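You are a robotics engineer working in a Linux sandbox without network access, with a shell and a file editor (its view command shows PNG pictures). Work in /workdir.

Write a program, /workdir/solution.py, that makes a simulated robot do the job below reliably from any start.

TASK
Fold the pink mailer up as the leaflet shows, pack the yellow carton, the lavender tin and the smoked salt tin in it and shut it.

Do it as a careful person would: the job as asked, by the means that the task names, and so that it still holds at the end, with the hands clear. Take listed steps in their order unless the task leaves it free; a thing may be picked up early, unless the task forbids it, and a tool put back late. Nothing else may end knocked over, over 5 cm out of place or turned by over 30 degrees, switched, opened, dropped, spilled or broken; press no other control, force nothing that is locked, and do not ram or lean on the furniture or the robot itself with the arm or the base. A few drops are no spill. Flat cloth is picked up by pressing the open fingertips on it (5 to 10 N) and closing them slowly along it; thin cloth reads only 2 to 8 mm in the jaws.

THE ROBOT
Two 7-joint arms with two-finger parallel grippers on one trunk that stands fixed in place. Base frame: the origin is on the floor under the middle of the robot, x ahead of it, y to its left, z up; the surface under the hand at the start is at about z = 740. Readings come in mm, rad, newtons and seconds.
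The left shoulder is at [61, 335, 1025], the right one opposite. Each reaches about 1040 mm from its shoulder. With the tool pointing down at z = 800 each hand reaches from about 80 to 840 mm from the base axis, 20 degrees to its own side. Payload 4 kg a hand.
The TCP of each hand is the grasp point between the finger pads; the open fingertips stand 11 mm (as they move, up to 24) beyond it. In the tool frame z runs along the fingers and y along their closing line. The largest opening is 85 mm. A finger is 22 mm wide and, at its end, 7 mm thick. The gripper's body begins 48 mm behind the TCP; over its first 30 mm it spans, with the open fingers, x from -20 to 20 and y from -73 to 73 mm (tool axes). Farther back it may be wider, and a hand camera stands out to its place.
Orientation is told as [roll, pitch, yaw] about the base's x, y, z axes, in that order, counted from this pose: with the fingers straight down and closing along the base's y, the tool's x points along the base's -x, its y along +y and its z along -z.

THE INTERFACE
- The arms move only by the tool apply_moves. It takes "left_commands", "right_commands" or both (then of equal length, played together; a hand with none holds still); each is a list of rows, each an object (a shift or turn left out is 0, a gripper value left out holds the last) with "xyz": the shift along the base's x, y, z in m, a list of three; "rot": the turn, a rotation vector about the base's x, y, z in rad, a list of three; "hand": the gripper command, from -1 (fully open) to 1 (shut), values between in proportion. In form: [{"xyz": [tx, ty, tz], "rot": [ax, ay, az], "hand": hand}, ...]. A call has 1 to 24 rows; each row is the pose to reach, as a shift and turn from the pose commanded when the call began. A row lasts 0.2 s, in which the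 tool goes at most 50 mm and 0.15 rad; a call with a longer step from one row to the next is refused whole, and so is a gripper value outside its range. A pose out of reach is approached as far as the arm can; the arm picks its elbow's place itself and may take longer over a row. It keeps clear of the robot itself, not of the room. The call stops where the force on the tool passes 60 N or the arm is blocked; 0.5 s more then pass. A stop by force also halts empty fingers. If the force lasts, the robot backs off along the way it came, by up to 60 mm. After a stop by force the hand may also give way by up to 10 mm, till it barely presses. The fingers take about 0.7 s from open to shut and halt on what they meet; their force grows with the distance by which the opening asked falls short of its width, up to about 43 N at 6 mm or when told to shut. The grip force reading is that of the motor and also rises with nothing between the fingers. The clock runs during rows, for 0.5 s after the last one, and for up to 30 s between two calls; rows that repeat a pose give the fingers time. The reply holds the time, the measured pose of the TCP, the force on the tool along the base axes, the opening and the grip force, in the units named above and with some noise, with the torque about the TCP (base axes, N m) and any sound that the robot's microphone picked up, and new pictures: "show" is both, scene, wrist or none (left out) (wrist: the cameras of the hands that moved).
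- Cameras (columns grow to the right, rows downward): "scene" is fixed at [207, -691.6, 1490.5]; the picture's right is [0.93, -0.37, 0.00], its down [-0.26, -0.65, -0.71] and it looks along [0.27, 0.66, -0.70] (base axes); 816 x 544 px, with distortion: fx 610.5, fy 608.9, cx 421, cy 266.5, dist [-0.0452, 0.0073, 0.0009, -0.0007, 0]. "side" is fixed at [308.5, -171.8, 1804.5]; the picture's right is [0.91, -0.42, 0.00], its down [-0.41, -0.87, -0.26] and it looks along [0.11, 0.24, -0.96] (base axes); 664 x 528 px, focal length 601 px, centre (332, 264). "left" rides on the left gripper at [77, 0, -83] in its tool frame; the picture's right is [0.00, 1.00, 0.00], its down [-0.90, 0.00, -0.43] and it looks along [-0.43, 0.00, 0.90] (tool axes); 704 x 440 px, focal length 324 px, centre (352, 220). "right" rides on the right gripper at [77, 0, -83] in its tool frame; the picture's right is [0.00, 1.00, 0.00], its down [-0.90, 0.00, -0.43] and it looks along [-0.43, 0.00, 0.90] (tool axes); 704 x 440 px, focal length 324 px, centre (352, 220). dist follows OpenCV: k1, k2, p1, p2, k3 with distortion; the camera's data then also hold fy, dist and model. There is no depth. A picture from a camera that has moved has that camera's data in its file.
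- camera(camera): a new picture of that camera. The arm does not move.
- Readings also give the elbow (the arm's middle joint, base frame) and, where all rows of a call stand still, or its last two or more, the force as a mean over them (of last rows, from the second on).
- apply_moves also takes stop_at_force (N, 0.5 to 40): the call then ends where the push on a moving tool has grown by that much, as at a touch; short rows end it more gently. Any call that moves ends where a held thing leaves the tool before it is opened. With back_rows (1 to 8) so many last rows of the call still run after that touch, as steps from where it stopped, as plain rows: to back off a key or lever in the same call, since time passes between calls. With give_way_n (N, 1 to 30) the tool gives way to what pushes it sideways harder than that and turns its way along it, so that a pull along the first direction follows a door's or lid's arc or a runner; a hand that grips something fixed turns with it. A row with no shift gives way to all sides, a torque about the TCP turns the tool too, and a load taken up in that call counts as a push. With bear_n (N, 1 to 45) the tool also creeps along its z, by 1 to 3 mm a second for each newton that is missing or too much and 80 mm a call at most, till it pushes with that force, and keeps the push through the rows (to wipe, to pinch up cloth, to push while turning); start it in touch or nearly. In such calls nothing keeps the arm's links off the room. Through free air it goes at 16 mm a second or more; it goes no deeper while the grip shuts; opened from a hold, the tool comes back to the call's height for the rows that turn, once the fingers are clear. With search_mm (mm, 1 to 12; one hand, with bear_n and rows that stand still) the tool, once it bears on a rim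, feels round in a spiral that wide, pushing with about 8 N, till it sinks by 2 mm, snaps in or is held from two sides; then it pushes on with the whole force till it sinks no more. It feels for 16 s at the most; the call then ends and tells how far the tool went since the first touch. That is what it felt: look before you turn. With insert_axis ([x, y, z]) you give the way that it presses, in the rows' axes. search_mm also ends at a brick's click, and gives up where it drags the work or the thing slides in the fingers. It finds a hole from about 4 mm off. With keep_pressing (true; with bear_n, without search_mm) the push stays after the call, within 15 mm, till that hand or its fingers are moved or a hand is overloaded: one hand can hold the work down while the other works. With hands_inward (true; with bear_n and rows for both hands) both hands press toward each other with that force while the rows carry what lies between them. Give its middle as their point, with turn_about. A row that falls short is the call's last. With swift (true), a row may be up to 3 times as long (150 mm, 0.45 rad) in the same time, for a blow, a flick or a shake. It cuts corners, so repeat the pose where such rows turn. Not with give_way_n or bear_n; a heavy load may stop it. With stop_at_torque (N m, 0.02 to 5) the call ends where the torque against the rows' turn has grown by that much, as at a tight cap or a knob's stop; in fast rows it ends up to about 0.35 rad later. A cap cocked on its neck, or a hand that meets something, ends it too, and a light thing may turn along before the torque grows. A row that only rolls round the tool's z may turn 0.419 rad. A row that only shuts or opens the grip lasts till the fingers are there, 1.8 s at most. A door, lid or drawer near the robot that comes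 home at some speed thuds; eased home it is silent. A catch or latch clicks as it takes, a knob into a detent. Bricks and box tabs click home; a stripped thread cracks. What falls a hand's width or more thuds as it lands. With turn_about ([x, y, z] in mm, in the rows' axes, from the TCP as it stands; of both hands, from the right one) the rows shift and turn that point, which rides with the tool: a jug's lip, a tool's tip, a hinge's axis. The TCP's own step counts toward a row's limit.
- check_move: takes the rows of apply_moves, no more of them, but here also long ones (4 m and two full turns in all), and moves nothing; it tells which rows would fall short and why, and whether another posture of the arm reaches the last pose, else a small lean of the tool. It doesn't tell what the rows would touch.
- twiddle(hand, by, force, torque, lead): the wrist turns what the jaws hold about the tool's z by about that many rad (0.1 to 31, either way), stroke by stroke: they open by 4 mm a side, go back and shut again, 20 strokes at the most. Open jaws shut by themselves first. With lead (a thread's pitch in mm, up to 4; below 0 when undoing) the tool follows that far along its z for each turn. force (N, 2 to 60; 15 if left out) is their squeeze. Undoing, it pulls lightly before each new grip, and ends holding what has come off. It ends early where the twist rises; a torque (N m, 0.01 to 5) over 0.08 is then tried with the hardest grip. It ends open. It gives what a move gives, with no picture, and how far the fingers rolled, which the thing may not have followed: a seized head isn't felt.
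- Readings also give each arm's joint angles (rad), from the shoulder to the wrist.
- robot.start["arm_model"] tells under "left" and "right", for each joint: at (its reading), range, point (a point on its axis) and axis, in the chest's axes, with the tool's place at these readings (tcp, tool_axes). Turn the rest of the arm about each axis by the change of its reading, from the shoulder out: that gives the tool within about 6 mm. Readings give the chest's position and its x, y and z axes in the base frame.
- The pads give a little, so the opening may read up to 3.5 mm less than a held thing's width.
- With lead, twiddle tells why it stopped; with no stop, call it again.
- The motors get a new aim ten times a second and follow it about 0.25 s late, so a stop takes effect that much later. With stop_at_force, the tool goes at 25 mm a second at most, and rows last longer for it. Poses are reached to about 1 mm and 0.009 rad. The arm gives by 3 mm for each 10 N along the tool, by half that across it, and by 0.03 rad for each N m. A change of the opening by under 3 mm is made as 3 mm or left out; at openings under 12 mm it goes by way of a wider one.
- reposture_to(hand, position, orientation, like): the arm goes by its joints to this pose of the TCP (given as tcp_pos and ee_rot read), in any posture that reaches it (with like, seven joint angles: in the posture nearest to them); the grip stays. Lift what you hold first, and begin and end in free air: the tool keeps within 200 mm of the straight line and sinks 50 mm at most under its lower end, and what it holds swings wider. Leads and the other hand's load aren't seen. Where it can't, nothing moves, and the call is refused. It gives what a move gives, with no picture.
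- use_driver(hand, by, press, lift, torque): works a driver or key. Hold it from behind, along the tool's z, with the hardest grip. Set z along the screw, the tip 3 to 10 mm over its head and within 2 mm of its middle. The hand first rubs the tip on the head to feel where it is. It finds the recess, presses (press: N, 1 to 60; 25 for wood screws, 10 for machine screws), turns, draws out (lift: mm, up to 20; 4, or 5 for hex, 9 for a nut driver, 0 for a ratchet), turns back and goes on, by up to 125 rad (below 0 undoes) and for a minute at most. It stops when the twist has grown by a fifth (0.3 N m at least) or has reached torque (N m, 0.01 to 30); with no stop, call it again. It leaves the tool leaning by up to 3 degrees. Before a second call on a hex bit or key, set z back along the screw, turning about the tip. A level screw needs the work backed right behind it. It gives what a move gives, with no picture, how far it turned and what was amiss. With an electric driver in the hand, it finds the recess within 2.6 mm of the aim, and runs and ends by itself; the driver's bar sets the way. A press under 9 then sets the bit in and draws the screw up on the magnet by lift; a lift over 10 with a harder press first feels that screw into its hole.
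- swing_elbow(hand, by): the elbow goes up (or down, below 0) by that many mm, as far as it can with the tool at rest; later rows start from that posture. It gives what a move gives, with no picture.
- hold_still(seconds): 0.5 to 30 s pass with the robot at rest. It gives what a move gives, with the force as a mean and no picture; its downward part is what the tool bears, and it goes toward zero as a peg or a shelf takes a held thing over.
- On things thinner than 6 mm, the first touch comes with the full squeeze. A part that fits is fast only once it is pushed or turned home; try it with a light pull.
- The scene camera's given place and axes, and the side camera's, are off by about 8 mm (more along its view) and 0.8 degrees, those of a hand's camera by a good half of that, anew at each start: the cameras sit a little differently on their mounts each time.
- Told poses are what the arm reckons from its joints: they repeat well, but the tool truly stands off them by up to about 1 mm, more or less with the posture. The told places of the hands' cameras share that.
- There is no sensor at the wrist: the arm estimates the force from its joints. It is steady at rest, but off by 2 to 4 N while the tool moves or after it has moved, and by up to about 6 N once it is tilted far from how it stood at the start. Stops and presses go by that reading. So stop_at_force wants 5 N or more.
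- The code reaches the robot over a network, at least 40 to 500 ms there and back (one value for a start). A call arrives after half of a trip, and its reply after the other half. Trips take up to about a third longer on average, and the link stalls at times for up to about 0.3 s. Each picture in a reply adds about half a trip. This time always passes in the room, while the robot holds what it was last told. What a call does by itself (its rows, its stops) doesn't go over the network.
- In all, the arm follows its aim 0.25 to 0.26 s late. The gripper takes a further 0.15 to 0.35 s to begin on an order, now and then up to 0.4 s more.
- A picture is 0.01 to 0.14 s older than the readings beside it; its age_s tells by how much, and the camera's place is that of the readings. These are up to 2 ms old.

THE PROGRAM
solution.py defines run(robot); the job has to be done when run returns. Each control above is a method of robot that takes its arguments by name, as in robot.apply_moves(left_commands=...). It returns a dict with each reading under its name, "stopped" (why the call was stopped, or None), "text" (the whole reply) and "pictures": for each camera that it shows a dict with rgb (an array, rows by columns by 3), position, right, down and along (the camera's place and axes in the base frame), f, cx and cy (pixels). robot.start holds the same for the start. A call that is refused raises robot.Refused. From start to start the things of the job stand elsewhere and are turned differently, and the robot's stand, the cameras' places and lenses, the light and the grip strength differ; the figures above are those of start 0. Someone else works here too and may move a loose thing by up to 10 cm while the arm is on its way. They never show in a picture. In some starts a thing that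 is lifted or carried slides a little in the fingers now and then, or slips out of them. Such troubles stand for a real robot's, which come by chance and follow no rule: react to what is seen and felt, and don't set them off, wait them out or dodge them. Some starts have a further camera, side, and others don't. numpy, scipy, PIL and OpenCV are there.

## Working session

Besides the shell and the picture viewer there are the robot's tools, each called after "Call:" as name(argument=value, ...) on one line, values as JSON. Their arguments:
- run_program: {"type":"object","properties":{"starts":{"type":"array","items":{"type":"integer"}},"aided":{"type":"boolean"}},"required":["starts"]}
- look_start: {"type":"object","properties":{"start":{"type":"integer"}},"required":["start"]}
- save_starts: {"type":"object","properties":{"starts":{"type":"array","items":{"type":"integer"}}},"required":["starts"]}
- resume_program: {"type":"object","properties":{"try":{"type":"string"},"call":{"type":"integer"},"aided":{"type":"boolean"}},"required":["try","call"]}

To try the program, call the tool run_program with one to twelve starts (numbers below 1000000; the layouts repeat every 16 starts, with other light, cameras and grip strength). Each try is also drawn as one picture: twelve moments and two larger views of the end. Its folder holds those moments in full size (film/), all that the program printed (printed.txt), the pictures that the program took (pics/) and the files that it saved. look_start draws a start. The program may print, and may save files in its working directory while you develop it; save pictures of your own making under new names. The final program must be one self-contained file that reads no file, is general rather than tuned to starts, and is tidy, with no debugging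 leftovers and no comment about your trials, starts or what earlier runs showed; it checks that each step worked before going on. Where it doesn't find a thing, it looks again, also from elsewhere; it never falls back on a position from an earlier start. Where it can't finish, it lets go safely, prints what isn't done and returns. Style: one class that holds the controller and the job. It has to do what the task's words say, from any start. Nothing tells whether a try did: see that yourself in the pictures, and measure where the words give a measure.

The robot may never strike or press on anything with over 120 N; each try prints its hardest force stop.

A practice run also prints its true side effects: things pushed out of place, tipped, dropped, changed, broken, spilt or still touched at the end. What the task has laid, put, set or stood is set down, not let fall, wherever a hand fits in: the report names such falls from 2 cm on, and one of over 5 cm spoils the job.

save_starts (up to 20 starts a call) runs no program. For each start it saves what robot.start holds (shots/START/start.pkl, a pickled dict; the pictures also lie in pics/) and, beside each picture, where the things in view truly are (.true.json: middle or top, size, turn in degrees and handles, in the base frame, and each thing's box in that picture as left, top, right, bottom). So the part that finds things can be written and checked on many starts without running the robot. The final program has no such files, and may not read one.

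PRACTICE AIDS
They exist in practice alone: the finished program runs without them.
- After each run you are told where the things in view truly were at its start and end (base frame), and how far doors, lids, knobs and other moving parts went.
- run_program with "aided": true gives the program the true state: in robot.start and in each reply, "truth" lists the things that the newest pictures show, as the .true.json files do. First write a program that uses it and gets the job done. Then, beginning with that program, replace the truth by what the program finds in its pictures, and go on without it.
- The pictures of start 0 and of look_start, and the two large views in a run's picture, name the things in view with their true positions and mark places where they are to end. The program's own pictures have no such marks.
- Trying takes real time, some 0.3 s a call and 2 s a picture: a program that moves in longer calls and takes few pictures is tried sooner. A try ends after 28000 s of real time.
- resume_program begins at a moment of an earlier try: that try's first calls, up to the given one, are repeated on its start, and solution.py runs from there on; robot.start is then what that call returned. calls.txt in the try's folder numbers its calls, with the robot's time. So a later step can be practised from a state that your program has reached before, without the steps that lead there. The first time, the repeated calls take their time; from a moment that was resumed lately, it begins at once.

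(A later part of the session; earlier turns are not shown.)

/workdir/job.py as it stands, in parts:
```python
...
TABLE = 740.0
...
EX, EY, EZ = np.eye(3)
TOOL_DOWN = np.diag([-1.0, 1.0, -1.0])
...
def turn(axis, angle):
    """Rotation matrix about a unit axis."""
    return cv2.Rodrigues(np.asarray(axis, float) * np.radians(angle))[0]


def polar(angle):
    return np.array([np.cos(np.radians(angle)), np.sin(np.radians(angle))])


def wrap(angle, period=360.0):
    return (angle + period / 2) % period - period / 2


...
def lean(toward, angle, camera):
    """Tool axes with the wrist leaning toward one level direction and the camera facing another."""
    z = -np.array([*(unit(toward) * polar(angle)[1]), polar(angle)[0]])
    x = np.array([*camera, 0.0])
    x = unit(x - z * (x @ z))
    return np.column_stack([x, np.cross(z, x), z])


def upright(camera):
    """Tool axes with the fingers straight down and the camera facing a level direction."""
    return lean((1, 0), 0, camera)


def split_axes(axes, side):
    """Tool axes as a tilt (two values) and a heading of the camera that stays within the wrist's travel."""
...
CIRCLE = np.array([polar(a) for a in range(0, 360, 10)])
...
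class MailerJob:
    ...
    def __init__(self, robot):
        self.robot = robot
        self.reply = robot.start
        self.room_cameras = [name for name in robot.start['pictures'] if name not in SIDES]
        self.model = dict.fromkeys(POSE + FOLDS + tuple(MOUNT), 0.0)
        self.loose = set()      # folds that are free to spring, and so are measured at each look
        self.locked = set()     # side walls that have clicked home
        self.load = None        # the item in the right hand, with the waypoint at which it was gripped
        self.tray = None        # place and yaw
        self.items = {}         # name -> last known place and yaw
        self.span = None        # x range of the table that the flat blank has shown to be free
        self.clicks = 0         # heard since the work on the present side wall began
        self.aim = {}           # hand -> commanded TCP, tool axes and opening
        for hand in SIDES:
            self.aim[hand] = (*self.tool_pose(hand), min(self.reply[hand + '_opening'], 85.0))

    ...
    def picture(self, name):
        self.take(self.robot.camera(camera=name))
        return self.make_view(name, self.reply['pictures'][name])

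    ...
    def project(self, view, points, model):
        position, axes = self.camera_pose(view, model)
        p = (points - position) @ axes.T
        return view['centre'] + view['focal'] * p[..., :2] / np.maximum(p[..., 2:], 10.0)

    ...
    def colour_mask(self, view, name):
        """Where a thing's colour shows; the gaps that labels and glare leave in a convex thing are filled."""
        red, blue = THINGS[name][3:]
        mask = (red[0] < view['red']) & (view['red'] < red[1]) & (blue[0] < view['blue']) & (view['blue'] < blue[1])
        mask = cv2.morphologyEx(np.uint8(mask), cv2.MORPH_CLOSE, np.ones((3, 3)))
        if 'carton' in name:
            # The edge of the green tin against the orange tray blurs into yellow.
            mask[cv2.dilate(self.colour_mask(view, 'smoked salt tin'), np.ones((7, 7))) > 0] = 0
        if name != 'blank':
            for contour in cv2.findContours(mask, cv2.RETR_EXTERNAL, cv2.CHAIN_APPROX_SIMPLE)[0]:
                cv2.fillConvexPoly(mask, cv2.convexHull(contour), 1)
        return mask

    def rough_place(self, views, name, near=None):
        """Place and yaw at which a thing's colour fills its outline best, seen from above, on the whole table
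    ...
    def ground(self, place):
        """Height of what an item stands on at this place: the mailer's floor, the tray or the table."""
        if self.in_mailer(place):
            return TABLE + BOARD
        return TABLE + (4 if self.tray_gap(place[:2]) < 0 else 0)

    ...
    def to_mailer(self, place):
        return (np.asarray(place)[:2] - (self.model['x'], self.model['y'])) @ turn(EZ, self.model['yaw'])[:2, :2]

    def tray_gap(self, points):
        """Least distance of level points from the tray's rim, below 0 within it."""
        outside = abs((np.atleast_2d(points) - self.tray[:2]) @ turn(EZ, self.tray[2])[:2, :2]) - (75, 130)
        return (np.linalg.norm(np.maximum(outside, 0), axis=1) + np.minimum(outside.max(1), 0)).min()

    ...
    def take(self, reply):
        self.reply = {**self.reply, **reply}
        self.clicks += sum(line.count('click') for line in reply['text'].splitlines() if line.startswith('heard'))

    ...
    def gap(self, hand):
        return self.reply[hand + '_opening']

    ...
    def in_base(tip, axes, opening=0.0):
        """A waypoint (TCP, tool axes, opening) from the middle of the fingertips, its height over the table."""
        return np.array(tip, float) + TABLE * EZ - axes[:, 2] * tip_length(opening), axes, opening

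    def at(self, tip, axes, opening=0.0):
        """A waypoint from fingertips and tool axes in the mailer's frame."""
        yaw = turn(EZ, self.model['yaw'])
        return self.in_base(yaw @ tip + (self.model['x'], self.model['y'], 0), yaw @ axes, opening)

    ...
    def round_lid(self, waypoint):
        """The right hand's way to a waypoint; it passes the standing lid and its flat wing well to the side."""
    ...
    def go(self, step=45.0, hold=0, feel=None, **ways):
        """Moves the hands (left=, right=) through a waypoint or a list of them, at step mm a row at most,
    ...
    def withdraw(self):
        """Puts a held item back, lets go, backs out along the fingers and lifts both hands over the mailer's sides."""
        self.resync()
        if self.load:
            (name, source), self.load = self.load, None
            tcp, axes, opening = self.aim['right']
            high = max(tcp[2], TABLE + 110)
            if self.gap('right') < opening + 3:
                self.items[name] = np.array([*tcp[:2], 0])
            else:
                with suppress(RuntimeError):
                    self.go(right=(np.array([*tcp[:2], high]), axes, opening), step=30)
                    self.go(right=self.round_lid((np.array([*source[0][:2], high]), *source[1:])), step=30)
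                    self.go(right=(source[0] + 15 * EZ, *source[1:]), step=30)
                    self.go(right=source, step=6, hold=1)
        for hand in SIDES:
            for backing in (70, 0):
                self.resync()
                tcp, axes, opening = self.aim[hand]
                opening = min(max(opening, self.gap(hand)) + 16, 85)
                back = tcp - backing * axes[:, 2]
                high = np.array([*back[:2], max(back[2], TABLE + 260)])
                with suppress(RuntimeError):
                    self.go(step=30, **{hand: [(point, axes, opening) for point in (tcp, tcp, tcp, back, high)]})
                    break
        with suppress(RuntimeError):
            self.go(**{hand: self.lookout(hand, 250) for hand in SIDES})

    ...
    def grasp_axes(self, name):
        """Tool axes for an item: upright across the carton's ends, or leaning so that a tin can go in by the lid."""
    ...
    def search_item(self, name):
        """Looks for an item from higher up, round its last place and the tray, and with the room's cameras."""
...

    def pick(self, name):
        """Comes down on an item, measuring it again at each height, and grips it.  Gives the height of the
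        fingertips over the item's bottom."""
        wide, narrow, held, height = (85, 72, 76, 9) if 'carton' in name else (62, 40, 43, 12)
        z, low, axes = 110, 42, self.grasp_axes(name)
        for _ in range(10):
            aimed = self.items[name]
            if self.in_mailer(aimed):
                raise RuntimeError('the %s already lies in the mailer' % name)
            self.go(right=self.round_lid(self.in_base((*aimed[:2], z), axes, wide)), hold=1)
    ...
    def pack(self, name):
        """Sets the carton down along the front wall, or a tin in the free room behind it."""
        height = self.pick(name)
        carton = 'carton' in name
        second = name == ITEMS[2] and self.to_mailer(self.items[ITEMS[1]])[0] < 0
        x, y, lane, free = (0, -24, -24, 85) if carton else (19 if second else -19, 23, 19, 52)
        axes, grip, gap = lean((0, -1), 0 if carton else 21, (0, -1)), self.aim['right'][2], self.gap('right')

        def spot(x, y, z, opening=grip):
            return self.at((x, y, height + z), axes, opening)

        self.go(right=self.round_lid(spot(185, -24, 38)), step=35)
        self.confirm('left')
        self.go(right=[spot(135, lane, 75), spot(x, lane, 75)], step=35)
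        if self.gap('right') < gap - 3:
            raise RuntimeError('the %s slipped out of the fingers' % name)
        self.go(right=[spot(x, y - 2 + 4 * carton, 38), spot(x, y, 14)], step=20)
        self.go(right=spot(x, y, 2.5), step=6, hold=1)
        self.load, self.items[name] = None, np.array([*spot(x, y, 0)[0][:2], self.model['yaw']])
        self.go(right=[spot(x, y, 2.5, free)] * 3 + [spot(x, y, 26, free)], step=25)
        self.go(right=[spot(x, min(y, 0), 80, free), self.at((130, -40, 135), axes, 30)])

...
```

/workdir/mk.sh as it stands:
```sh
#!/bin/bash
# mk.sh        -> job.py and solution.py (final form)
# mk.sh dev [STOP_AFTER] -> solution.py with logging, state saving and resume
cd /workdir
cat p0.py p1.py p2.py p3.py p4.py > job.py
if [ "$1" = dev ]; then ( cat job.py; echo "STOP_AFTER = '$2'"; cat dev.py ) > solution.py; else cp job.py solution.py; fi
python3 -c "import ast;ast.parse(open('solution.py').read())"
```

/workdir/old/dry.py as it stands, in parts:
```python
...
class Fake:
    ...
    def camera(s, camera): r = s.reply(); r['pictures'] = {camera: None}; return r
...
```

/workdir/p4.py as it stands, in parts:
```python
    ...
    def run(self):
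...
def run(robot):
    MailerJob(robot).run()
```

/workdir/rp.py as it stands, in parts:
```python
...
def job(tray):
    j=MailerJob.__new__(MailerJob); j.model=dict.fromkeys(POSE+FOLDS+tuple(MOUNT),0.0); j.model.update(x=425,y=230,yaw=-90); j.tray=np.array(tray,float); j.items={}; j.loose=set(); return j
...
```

View /workdir/v/a.png

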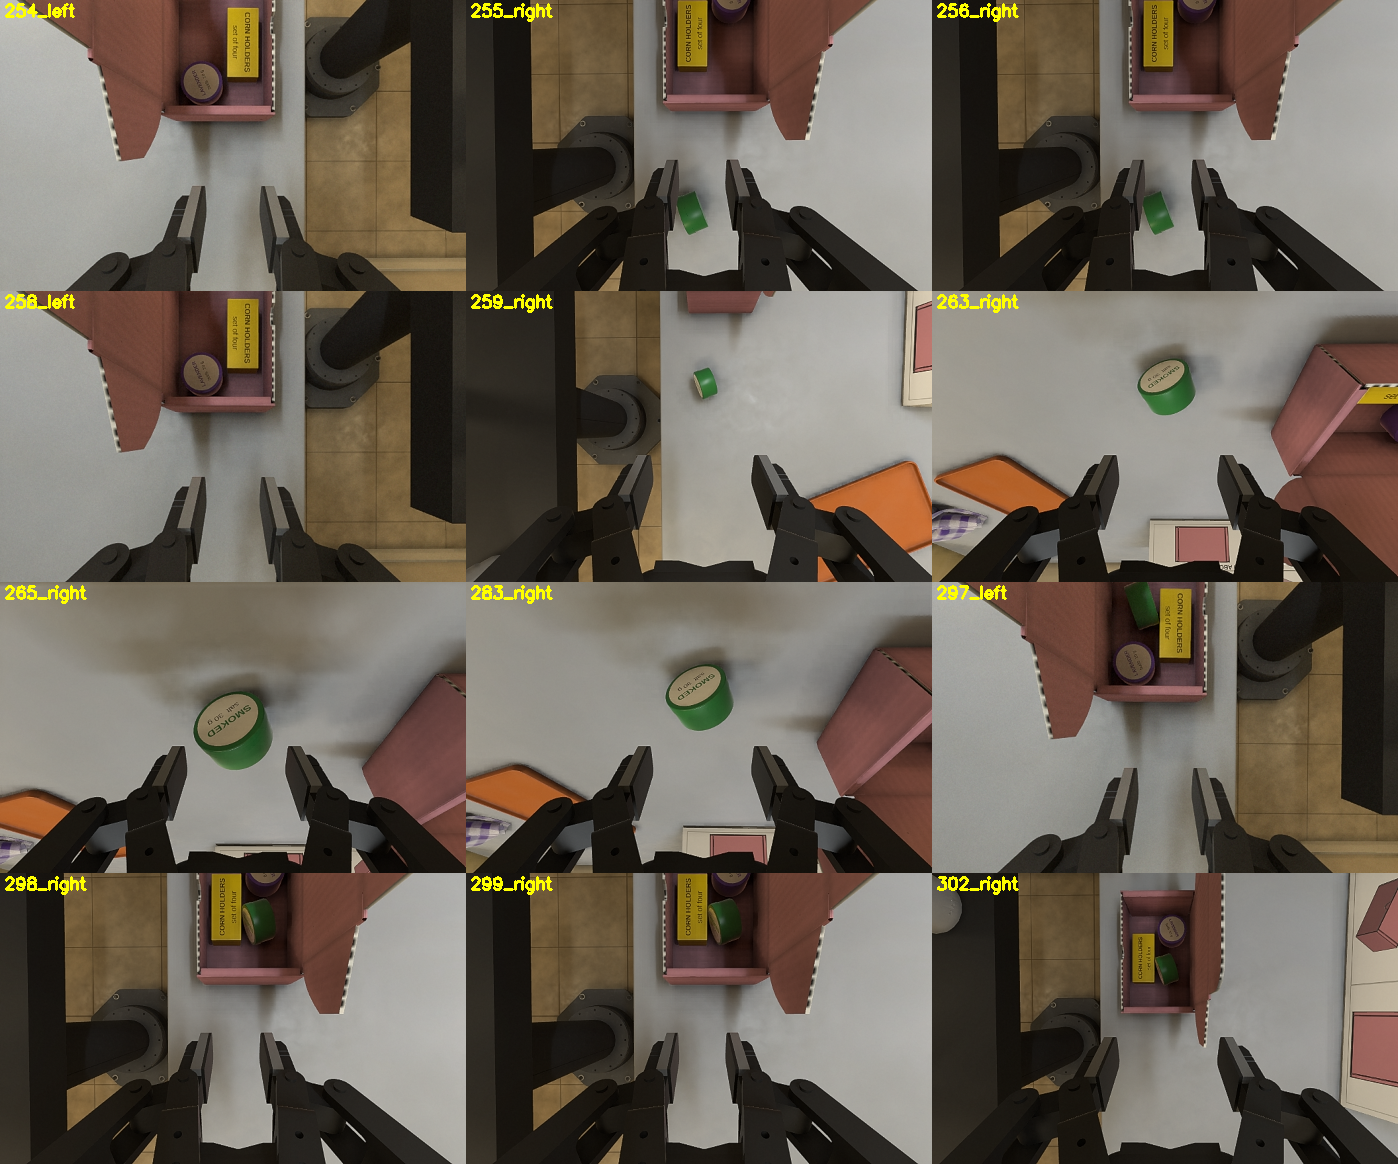

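```bash
cd /workdir; grep -H "packing" runs/*/printed.txt | cut -c1-190; echo; sed -n 470,520p solution.py
```

```text
runs/045_start15/printed.txt:packing the lavender tin: stopped in row 10 (right hand): the held thing left the tool; the commanded pose is now the measured one
runs/045_start15/printed.txt:Not done: packing it, shutting it (packing the lavender tin did not work).
runs/045_start4/printed.txt:Not done: packing it, shutting it (packing the lavender tin did not work).
runs/045_start9/printed.txt:Not done: folding the mailer, packing it, shutting it (setting the back wall did not work).
runs/047_start41/printed.txt:Not done: folding the mailer, packing it, shutting it (setting the back wall did not work).
runs/048_start22/printed.txt:packing the yellow carton: the mailer is not where it was
runs/048_start22/printed.txt:packing the yellow carton: the mailer is not where it was
runs/048_start22/printed.txt:packing the yellow carton: the mailer is not where it was
runs/048_start22/printed.txt:Not done: packing it, shutting it (stopped in row 1 (left hand): the arm was blocked (forearm on something outside); the commanded pose is now the measured one).
runs/049_start36/printed.txt:Not done: folding the mailer, packing it, shutting it (setting the front wall did not work).
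runs/052_start54/printed.txt:packing the smoked salt tin: stopped in row 5 (right hand): the held thing left the tool; the commanded pose is now the measured one
runs/053_start64/printed.txt:packing the lavender tin: dropped
runs/053_start65/printed.txt:packing the smoked salt tin: dropped
runs/053_start65/printed.txt:packing the smoked salt tin: the smoked salt tin cannot be made out
runs/053_start65/printed.txt:packing the smoked salt tin: the smoked salt tin cannot be made out
runs/053_start65/printed.txt:packing the smoked salt tin: the smoked salt tin cannot be made out
runs/053_start66/printed.txt:packing the yellow carton: dropped
runs/053_start66/printed.txt:packing the yellow carton: the yellow carton cannot be made out
runs/053_start66/printed.txt:packing the yellow carton: the yellow carton cannot be made out
runs/053_start66/printed.txt:packing the yellow carton: the yellow carton cannot be made out
runs/053_start66/printed.txt:Not done: packing it, shutting it (packing the yellow carton did not work).
runs/053_start67/printed.txt:packing the smoked salt tin: dropped
runs/053_start68/printed.txt:packing the yellow carton: dropped
runs/053_start68/printed.txt:packing the yellow carton: the yellow carton cannot be made out
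runs/053_start68/printed.txt:packing the yellow carton: the yellow carton cannot be made out
runs/053_start68/printed.txt:packing the yellow carton: the yellow carton cannot be made out
runs/053_start68/printed.txt:Not done: packing it, shutting it (packing the yellow carton did not work).
runs/053_start69/printed.txt:packing the lavender tin: dropped
runs/053_start70/printed.txt:packing the smoked salt tin: dropped
runs/053_start70/printed.txt:Not done: packing it, shutting it (the smoked salt tin was not found).
runs/053_start71/printed.txt:packing the yellow carton: dropped
runs/055_start105/printed.txt:Not done: folding the mailer, packing it, shutting it (raising the front wall did not work).
runs/066_start131/printed.txt:packing the yellow carton: the yellow carton cannot be made out
runs/066_start131/printed.txt:packing the yellow carton: the yellow carton cannot be made out
runs/066_start131/printed.txt:packing the yellow carton: the yellow carton cannot be made out
runs/066_start131/printed.txt:packing the yellow carton: the yellow carton cannot be made out
runs/066_start131/printed.txt:Not done: packing it, shutting it (packing the yellow carton did not work).
runs/077_start149/printed.txt:packing the yellow carton: the yellow carton cannot be made out
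runs/077_start149/printed.txt:packing the yellow carton: the yellow carton cannot be made out
runs/077_start149/printed.txt:packing the yellow carton: the yellow carton cannot be made out
runs/077_start149/printed.txt:packing the yellow carton: the yellow carton cannot be made out
runs/077_start149/printed.txt:Not done: packing it, shutting it (packing the yellow carton did not work).
runs/077_start152/printed.txt:packing the smoked salt tin: stopped in row 9 (right hand): the held thing left the tool; the commanded pose is now the measured one
runs/078_start167/printed.txt:packing the lavender tin: stopped in row 4 (right hand): the held thing left the tool; the commanded pose is now the measured one
runs/085_start183/printed.txt:packing the smoked salt tin: stopped in row 14 (right hand): the held thing left the tool; the commanded pose is now the measured one


    def ground(self, place):
        """Height of what an item stands on at this place: the mailer's floor, the tray or the table."""
        if self.in_mailer(place):
            return TABLE + BOARD
        return TABLE + (4 if self.tray_gap(place[:2]) < 0 else 0)

    def in_mailer(self, place):
        return bool((abs(self.to_mailer(place)) < (80, 52)).all())

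    def to_mailer(self, place):
        return (np.asarray(place)[:2] - (self.model['x'], self.model['y'])) @ turn(EZ, self.model['yaw'])[:2, :2]

    def tray_gap(self, points):
        """Least distance of level points from the tray's rim, below 0 within it."""
        outside = abs((np.atleast_2d(points) - self.tray[:2]) @ turn(EZ, self.tray[2])[:2, :2]) - (75, 130)
        return (np.linalg.norm(np.maximum(outside, 0), axis=1) + np.minimum(outside.max(1), 0)).min()

    def fit_mailer(self, views, model, folds):
        """The model fitted to the views, and how well it suits them (0 to 1); folds gives the ranges of the
        folds that may have changed a lot."""
        for rough in (True, False, False) if folds else (True,):
            for name in sorted(folds, key=FOLDS.index):
                model = self.scan_fold(views, model, name, *folds[name])
            if rough:
                model = self.match_silhouette(views, model, dict(x=6, y=6, yaw=2), 3)[0]
            model = self.match_edges(views, model, dict(x=20, y=20, yaw=8, **dict.fromkeys(sorted(self.loose), 5)))
        support = self.edge_support(views, model)[1]
        return model, support.sum() / max(len(support), 60)

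    def look(self, *hands, folds=None):
        """Brings the model up to date with new pictures; False if they don't show the mailer as expected."""
        self.loose |= set(folds or ())
        views = [self.picture(hand) for hand in hands]
        model, support = self.fit_mailer(views, self.model, folds or {})
        if support < 0.7:
            wide = {name: (self.model[name] - 42, self.model[name] + 42) for name in self.loose}
            model, support = max((model, support), self.fit_mailer(views, self.model, {**wide, **(folds or {})}),
                                 key=lambda fit: fit[1])
        if support < 0.45:
            return False
        self.model = model
        return True

    def confirm(self, hand, folds=None):
        """A last look by the hand that is about to work on the mailer, which has to lie where it was."""
        before = self.model
        if not self.look(hand, folds=folds) or np.linalg.norm(self.to_mailer((before['x'], before['y']))) > 12:
            raise RuntimeError('the mailer is not where it was')

    def inspect(self, folds=None):
```

```bash
cd /workdir; cat rp.py; cat runs/085_start183/pics/263_right.json | head -50 | tr -d '\n ' ; echo; sed -n 1,120p p3.py
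```

```text
"""offline replay of item looks from an unlogged run: view(run, n, cam)"""
import numpy as np,cv2,json,viz
ns={}; exec(open('job.py').read(),ns); globals().update(ns)
np.set_printoptions(precision=1,suppress=True,linewidth=200)
def job(tray):
    j=MailerJob.__new__(MailerJob); j.model=dict.fromkeys(POSE+FOLDS+tuple(MOUNT),0.0); j.model.update(x=425,y=230,yaw=-90); j.tray=np.array(tray,float); j.items={}; j.loose=set(); return j
def view(j,f,cam='right',op=85):
    p=viz.loadpic(f)
    C=np.array([p['right'],p['down'],p['along']]).T; T=np.array([[0,1,0],[-.9026,0,-.4305],[-.4305,0,.9026]]).T
    A=C@np.linalg.inv(T); tcp=np.array(p['position'])-A@[77,0,-83]
    u,_,vt=np.linalg.svd(A); A=u@vt
    o=OTHER[cam]
    j.reply={cam+'_tcp_pos':tcp,cam+'_ee_rot':Rotation.from_matrix(A@TOOL_DOWN).as_euler('xyz'),cam+'_opening':op,cam+'_elbow':[200,-400*SIDES[cam],1400],
      o+'_tcp_pos':[400,-600*SIDES[o],1200],o+'_ee_rot':[0,0,0],o+'_opening':30,o+'_elbow':[200,-400*SIDES[o],1400]}
    v=j.make_view(cam,p); v['rgb']=p['rgb']; v['tcp']=tcp; return v
{"position":[319.4,15.2,915.9],"right":[0.0011,1.0,0.0022],"down":[0.6885,-0.0023,0.7252],"along":[0.7252,0.0007,-0.6885],"f":324.4,"cx":352.0,"cy":220.0,"age_s":0.032}
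    # ---------------------------------------------------------------- finding the things and room to work

    def find_blank(self, views):
        for _ in range(2):
            place = self.rough_place(views, 'blank')
            if place is not None:
                self.model.update(zip(POSE, place))
                self.model['yaw'] = wrap(self.model['yaw'] + 90) - 90
                return True
            views = [self.picture(hand) for hand in SIDES] + self.room_pictures()
        return False

    def take_posture(self, waypoints):
        """Brings both arms to their waypoints with the elbows outward, nearer to the shoulder if need be."""
        waiting = dict(waypoints)
        for nearer in (0.0, 0.0, 0.12, 0.25):
            for hand, (tcp, axes, opening) in list(waiting.items()):
                position = tcp + nearer * (np.array([250, SHOULDER[hand][1], tcp[2]]) - tcp)
                try:
                    self.take(self.robot.reposture_to(
                        hand=hand, position=position.tolist(), like=[-0.4, 0.5, -1.0, 1.45, 0.45, 1.4, 2.5],
                        orientation=Rotation.from_matrix(axes @ TOOL_DOWN).as_euler('xyz').tolist()))
                except self.robot.Refused:
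                    continue
                self.resync()
                del waiting[hand]
        if waiting:
            raise RuntimeError('an arm cannot take its working posture')

    def keep_posture(self):
        """Sets an arm right, high over the table, whose wrist has flipped or whose elbow has swung inward."""
        for hand, s in SIDES.items():
            angles = self.reply[hand + '_joint angles']
            if angles[2] > 0.2 or angles[5] < 0:
                high = self.in_base((400, self.model['y'] - 280 * s, 330), TOOL_DOWN, 30)
                self.go(**{hand: [self.lookout(hand, 250), high]})
                self.take_posture({hand: high})
                self.go(hold=1, **{hand: [self.lookout(hand, 250), self.lookout(hand)]})

    def survey(self):
        """Finds the blank, the tray and the items, and measures how the hand cameras sit on their mounts."""
        room = [self.make_view(name, picture) for name, picture in self.reply.get('pictures', {}).items()]
        seen = self.find_blank(room)
        for x, y in ((450, 200), (450, -100), (550, 50)):
            if seen:
                x, y = (self.model['x'], self.model['y']) + 78 * polar(self.model['yaw'] + 90)
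            over = {hand: self.in_base((x - 40, y - 150 * s, 225), TOOL_DOWN, 30) for hand, s in SIDES.items()}
            self.take_posture(over)
            views = []
            for ways in (over,
                         {hand: self.in_base((x + 20, y - 130 * s, 170), upright((1, 0)), 30)
                          for hand, s in SIDES.items()},
                         {hand: self.in_base((x - 40, y - 170 * s, 130), lean((0, -s), 25, (0, s)), 30)
                          for hand, s in SIDES.items()}):
                self.go(hold=1, **ways)
                views += [self.picture(hand) for hand in SIDES]
            seen = self.find_blank(views)
            if not seen:
                continue
            model = self.match_silhouette(views, self.model, dict(x=6, y=6, yaw=2))[0]
            model = self.match_edges(views, model, {'x': 30, 'y': 30, 'yaw': 10, **MOUNT}, (20, 16, 12, 9, 6, 4, 3, 3))
            if min(self.edge_support([view], model)[1].mean() for view in views) < 0.55:
                continue
            self.model = model
            self.resync()
            self.span = panel_corners(model)[..., 0].min(), panel_corners(model)[..., 0].max()
            self.find_tray(room + views)
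            return
        raise RuntimeError('the flat mailer was not found')

    def find_tray(self, views):
        for y in (None, -150, -350):
            if y:
                self.go(right=self.in_base((480, y, 260), TOOL_DOWN, 30), hold=1)
                views = [self.picture('right')] + self.room_pictures()
            self.tray = self.rough_place(views, 'tray')
            if self.tray is not None:
                for name in ITEMS:
                    place = self.rough_place(views, name, self.tray)
                    self.items[name] = self.tray if place is None else place
                return
        raise RuntimeError('the tray was not found')

    def work_place(self, before, behind, beside):
        """A pose for the mailer, square to the robot, with this much free table before and behind the middle
        of its floor and beside it toward the tray."""
        x = min(max(425, self.span[0] + before), self.span[1] - behind)
        y = 230
        flap = np.array([(u, -v) for u in (-60, 0, 60) for v in np.linspace(0, beside - 15, 12)])
        walls = np.array([(u, -140) for u in range(-120, 230, 20)])
        while self.tray_gap(np.vstack([flap, walls]) + (x, y)) < 15:
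            y += 3
        return dict(x=x, y=y, yaw=-90.0)

    def slide_to(self, goal, grip, **other):
        """Slides the mailer to a pose, round the tray; grip names the hand and gives its waypoint."""
        start, way = self.model, []
        for part in np.linspace(0, 1, 7)[1:]:
            self.model = {**start, **{key: start[key] + part * (goal[key] - start[key]) for key in POSE}}
            if part < 1:
                self.model['x'] -= max(panel_corners(self.model)[..., 0].max() - self.span[1], 0)
                while self.tray_gap(panel_corners(self.model)[..., :2].reshape(-1, 2)) < 25:
                    self.model['y'] += 5
            way.append(grip[1]())
        self.go(step=30, hold=1, **{grip[0]: way}, **{hand: [make()] for hand, make in other.items()})

    # ---------------------------------------------------------------- ways of holding the mailer

    def pinch(self, hand, opening=0.0, y=-54.0, z=27.0):
        """The waypoint with the fingers on both faces of the front wall."""
        s = SIDES[hand]
        return self.at((s * (32 + (z - 27) * 0.4), y, z), lean((s, 0), 22, (-s, 0)), opening)

    def pinch_front(self, hand):
        y = -54 - 33 * polar(self.model['front'])[0]
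        self.go(**{hand: [self.pinch(hand, 50, y - 4, 125), self.pinch(hand, 50, y, 80)]})
        self.go(step=30, hold=3, **{hand: [self.pinch(hand, 50, y), self.pinch(hand)]})
        if not 1 < self.gap(hand) < 6:
            raise RuntimeError('the front wall is not in the fingers')
        self.model['front'] = 90.0
```

```bash
cd /workdir; cp p0.py old/p0_v7.py; cp p1.py old/p1_v7.py; cp p2.py old/p2_v7.py; cp p3.py old/p3_v7.py; cp p4.py old/p4_v7.py
python3 - <<'EOF'
import re
def sub(f,a,b):
    s=open(f).read(); assert s.count(a)==1,(f,a,s.count(a)); open(f,'w').write(s.replace(a,b))
import subprocess
print(subprocess.run("grep -n 'def colour_mask\|def trace_top\|self.load = None  ' p*.py; tail -5 p1.py",shell=True,capture_output=True,text=True).stdout)
EOF
cat drop.py; cat viz.py | head -20
```

```text
p1.py:11:        self.load = None        # the item in the right hand, with the waypoint at which it was gripped
p1.py:203:    def colour_mask(self, view, name):
p1.py:245:    def trace_top(self, view, name, rough):
                k = scores.argmax()
                trials.append((scores[k], trial, places[k], (contrast[k] > 4).mean()))
            _, shape, place, clear = max(trials, key=lambda t: t[0])
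        return np.array([*place, shape]), clear


import os
DROPS = {64: (1, 1.0), 65: (2, 1.0), 66: (0, 1.0), 67: (2, 0.45), 68: (0, 0.45), 69: (1, 0.4), 70: (2, 0.7), 71: (0, 0.7)}
class Drop(Dev):
    dropped = False
    def go(s, step=45.0, hold=0, feel=None, **ways):
        k, f = DROPS[int(os.getcwd().split('start')[-1])]; w = ways.get('right')
        if not s.dropped and s.load and s.load[0] == ITEMS[k] and step == 35 and len(w) == 2 and s.in_mailer(w[1][0]):
            s.dropped = True; p = w[0][0] + f * (w[1][0] - w[0][0]); a, o = w[0][1:]
            super().go(step=35, hold=1, right=[w[0], (p, a, o)]); load, s.load = s.load, None
            super().go(hold=4, right=(p, a, min(o + 20, 85))); super().go(hold=3, right=(p, a, o)); s.load = load
            s.take(s.robot.camera(camera='left')); t = s.T[ITEMS[k]]; print('dropped', ITEMS[k], s.to_mailer(t['centre']), t['centre'][2] - TABLE, t['yaw'], t['tilt'])
            raise RuntimeError('dropped')
        super().go(step, hold, feel, **ways)
def run(robot): Drop(robot).run()
import json,glob,pickle,numpy as np,cv2
def project(p,P):
    d=np.asarray(P,float)-np.asarray(p['position'])
    z=d@np.asarray(p['along']); x=d@np.asarray(p['right'])/z; y=d@np.asarray(p['down'])/z
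    if 'dist' in p:
        k1,k2,p1,p2,k3=p['dist']; r2=x*x+y*y; s=1+k1*r2+k2*r2*r2+k3*r2**3
        x,y=x*s+2*p1*x*y+p2*(r2+2*x*x), y*s+p1*(r2+2*y*y)+2*p2*x*y
    u=p['cx']+p['f']*x; v=p['cy']+p.get('fy',p['f'])*y
    u=np.where(z>1,u,-1e4)
    return np.stack([u,v],-1)
def topview(p,x0=100,x1=1100,y0=-600,y1=800,res=2.5,z=741):
    xs=np.arange(x1,x0,-res); ys=np.arange(y1,y0,-res)
    X,Y=np.meshgrid(xs,ys,indexing='ij')
    uv=project(p,np.stack([X,Y,np.full_like(X,z)],-1)).astype(np.float32)
    return cv2.remap(p['rgb'],uv[...,0],uv[...,1],cv2.INTER_LINEAR)
def truth(i):
    T={}
    for f in glob.glob(f'/workdir/shots/{i}/pics/*.true.json'):
        for t in json.load(open(f))['things']: T[t['name']]=t
    return T<stdin>:5: SyntaxWarning: invalid escape sequence '\|'
```

```bash
cd /workdir; python3 - <<'EOF'
def sub(f,a,b):
    s=open(f).read(); assert s.count(a)==1,(f,a,s.count(a)); open(f,'w').write(s.replace(a,b))
sub('p1.py',"""        self.tray = None        # place and yaw
""","""        self.slipped = set()    # items that have fallen from the fingers
        self.tray = None        # place and yaw
""")
sub('p1.py','def colour_mask(self, view, name):','def colour_mask(self, view, name, filled=True):')
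sub('p1.py',"        if name != 'blank':\n","        if filled and name != 'blank':\n")
sub('p1.py',"""        return np.array([*place, shape]), clear

""","""        return np.array([*place, shape]), clear

    def tin_stance(self, views, name):
        \"\"\"The place of a tin and the way that its label faces (up, down or level) that suit the views best.\"\"\"
        votes = [np.where(view['hidden'], 0, 2.0 * self.colour_mask(view, name, False) - 1) for view in views]

        def score(stance):
            place, facing = stance
            middle = np.array([*place, self.ground(place) + 23.5 - 11 * abs(facing[2])])
            rim, total = CIRCLE @ np.linalg.svd([facing])[2][1:], 0.0
            body = middle + np.vstack([23.5 * rim + 12.5 * s * facing for s in (-1, 1)])
            for view, vote in zip(views, votes):
                outline, label = (np.int32(self.project(view, points, self.model).round())
                                  for points in (body, middle + 21 * rim + 12.5 * facing))
                mask = cv2.fillConvexPoly(np.zeros(vote.shape, np.uint8), cv2.convexHull(outline), 1)
                if (view['position'] - middle) @ facing > 12.5:
                    cv2.fillConvexPoly(mask, label, 0)
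                total += vote[mask > 0].sum()
            return total

        places = [self.items[name][:2] + (x, y) for x in range(-12, 13, 3) for y in range(-12, 13, 3)]
        facings = [EZ, -EZ] + [np.array([*polar(heading), 0]) for heading in range(0, 360, 15)]
        return max(((place, facing) for place in places for facing in facings), key=score)

""")
sub('p2.py',"""                self.items[name] = np.array([*tcp[:2], 0])
""","""                self.items[name] = np.array([*tcp[:2], 0])
                self.slipped.add(name)
""")
sub('p4.py',"""    def pick(self, name):
""","""    def lay_flat(self, name):
        \"\"\"If a tin has landed on its rim, pushes it over onto its bottom.\"\"\"
        for _ in range(3):
            self.search_item(name)
            above = self.picture('right')
            self.go(right=self.round_lid(self.in_base((*self.items[name][:2], 110), self.grasp_axes(name), 62)), hold=1)
            place, facing = self.tin_stance([above, self.picture('right')], name)
            if facing[2]:
                return
            axes = upright(facing[:2] * np.sign(facing[:2] @ polar(105)))
            way = [self.in_base((*(place + before * facing[:2]), self.ground(place) - TABLE + z), axes, 14)
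                   for before, z in ((38, 110), (38, 60), (38, 36), (-4, 36), (-4, 110))]
            self.go(right=way[:2])
            self.go(right=way[2], step=10, feel=12)
            self.go(right=way[3:], step=12)

    def pick(self, name):
""")
sub('p4.py',"""        height = self.pick(name)
        carton = 'carton' in name
""","""        carton = 'carton' in name
        if name in self.slipped and not carton:
            self.lay_flat(name)
        height = self.pick(name)
""")
EOF
cat p0.py p1.py p2.py p3.py p4.py > job.py; awk 'length>120' job.py
cat > t9.py <<'EOF'
from rp import *
import time
j=job((697,-230,-68)); j.model.update(x=453,y=235,yaw=-91)
d='runs/085_start183/pics/'
n='smoked salt tin'
for a,b in (('259','263'),('268','272'),('277','281')):
    va=view(j,d+a+'_right.png',op=62); vb=view(j,d+b+'_right.png',op=62)
    j.items[n]=j.rough_place([va],n,np.array([430,0])); t=time.process_time()
    print(j.items[n], j.tin_stance([va,vb],n), time.process_time()-t)
EOF
python3 t9.py
```

```text
Traceback (most recent call last):
  File "/workdir/t9.py", line 7, in <module>
    va=view(j,d+a+'_right.png',op=62); vb=view(j,d+b+'_right.png',op=62)
  File "/workdir/rp.py", line 8, in view
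    p=viz.loadpic(f)
  File "/workdir/viz.py", line 23, in loadpic
    p=json.load(open(path+'.json')); p['rgb']=cv2.imread(path+'.png')[...,::-1].copy(); return p
                ~~~~^^^^^^^^^^^^^^
FileNotFoundError: [Errno 2] No such file or directory: 'runs/085_start183/pics/259_right.png.json'
```

```bash
cd /workdir; sed -i "s/_right.png'/_right'/g" t9.py; python3 t9.py
```

```text
[430.  24.   0.] (array([421.,  15.]), array([-1. , -0.3,  0. ])) 0.8529914190000001
[430.  24.   0.] (array([421.,  18.]), array([-0.9, -0.5,  0. ])) 0.8602782200000001
[430.  24.   0.] (array([421.,  18.]), array([-0.9, -0.5,  0. ])) 0.8464575399999998
```

```bash
cd /workdir; sed -i 's/for x in range(-12, 13, 3) for y in range(-12, 13, 3)\]/for x in range(-15, 16, 3) for y in range(-15, 16, 3)]/' p1.py
cat > rim.py <<'EOF'

import os
class Rim(Dev):
    staged = ()
    def show(s, what, name):
        s.take(s.robot.camera(camera='right')); t = s.T[name]
        print(what, name.split()[0], np.array(t['centre']), 'tilt', t['tilt'])
    def tin_stance(s, views, name):
        p, f = super().tin_stance(views, name); t = s.T[name]
        print('  stance', p, np.round(np.degrees(np.arctan2(f[1], f[0]))) if not f[2] else f, 'true', np.array(t['centre']), t['tilt']); return p, f
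    def pick(s, name):
        height = super().pick(name)
        if 'carton' in name or name in s.staged: return height
        s.staged += (name,)
        rng = np.random.default_rng(int(os.getcwd().split('start')[-1]) * 7 + len(s.staged))
        home = s.items[name][:2]
        for _ in range(200):
            p = s.at((rng.uniform(150, 300), rng.uniform(-35, 40), 0), TOOL_DOWN)[0][:2]
            if s.tray_gap(p) > 45: break
        else: p = s.at((170, -30, 0), TOOL_DOWN)[0][:2]
        op = s.aim['right'][2]; z0 = s.ground(p) - TABLE
        s.go(right=s.round_lid(s.in_base((*p, 75), lean((0, 1), 21, (0, 1)), op)), step=35)
        a = turn(EX, 90) @ lean((0, 1), 21, (0, 1))
        s.go(right=s.in_base((*p, 75), a, op)); s.go(right=s.in_base((*p, z0 + 25), a, op), step=8, hold=2)
        load, s.load = s.load, None
        s.go(right=s.in_base((*p, z0 + 25), a, 70), hold=4); s.go(right=s.in_base((*p, 110), a, 70), step=20)
        # label faces -y; turn it about the vertical
        d = rng.uniform(-180, 180); steps = 2 if abs(d) > 90 else 1
        if s.gap('right') > 0:
            h = 0.0
            cam = 180.0
            for k in range(steps):
                dd = d / steps
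                c0 = min((h + 180 * n for n in range(-3, 4)), key=lambda c: abs(c + dd / 2 - 110))
                s.go(right=s.in_base((*p, 100), upright(polar(c0)), 55)); s.go(right=s.in_base((*p, z0 + 16), upright(polar(c0)), 55), step=20)
                s.go(right=s.in_base((*p, z0 + 16), upright(polar(c0)), 18), hold=4)
                s.go(right=[s.in_base((*p, z0 + 22), upright(polar(c0)), 18), s.in_base((*p, z0 + 22), upright(polar(c0 + dd)), 18)])
                s.go(right=s.in_base((*p, z0 + 16.5), upright(polar(c0 + dd)), 18), step=3, hold=2)
                s.go(right=s.in_base((*p, z0 + 16.5), upright(polar(c0 + dd)), 55), hold=4); s.go(right=s.in_base((*p, 100), upright(polar(c0 + dd)), 55), step=20)
                h += dd
        s.go(right=s.in_base((*p, 100), lean((0, -1), 21, (0, -1)), op), hold=2)
        s.show('STOOD label %.0f at X,Y %s' % (wrap(-90 + d), s.to_mailer(p)), name)
        s.load = load; raise RuntimeError('dropped')
def run(robot):
    try: Rim(robot).run()
    except Stop as e: print('stop', e)
EOF
./mk.sh dev 'packing the smoked'; cat rim.py >> solution.py; python3 - <<'EOF'
exec(open('/workdir/job.py').read())
a=turn(EX,90)@lean((0,1),21,(0,1)); print(a.round(2)); print(turn(EX,90)@EZ, split_axes(a,1))
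EOF
```

```text
[[ 0.    1.    0.  ]
 [ 0.36  0.    0.93]
 [ 0.93  0.   -0.36]]
[ 0.000000e+00 -1.000000e+00  6.123234e-17] [69. -0. 90.]
```

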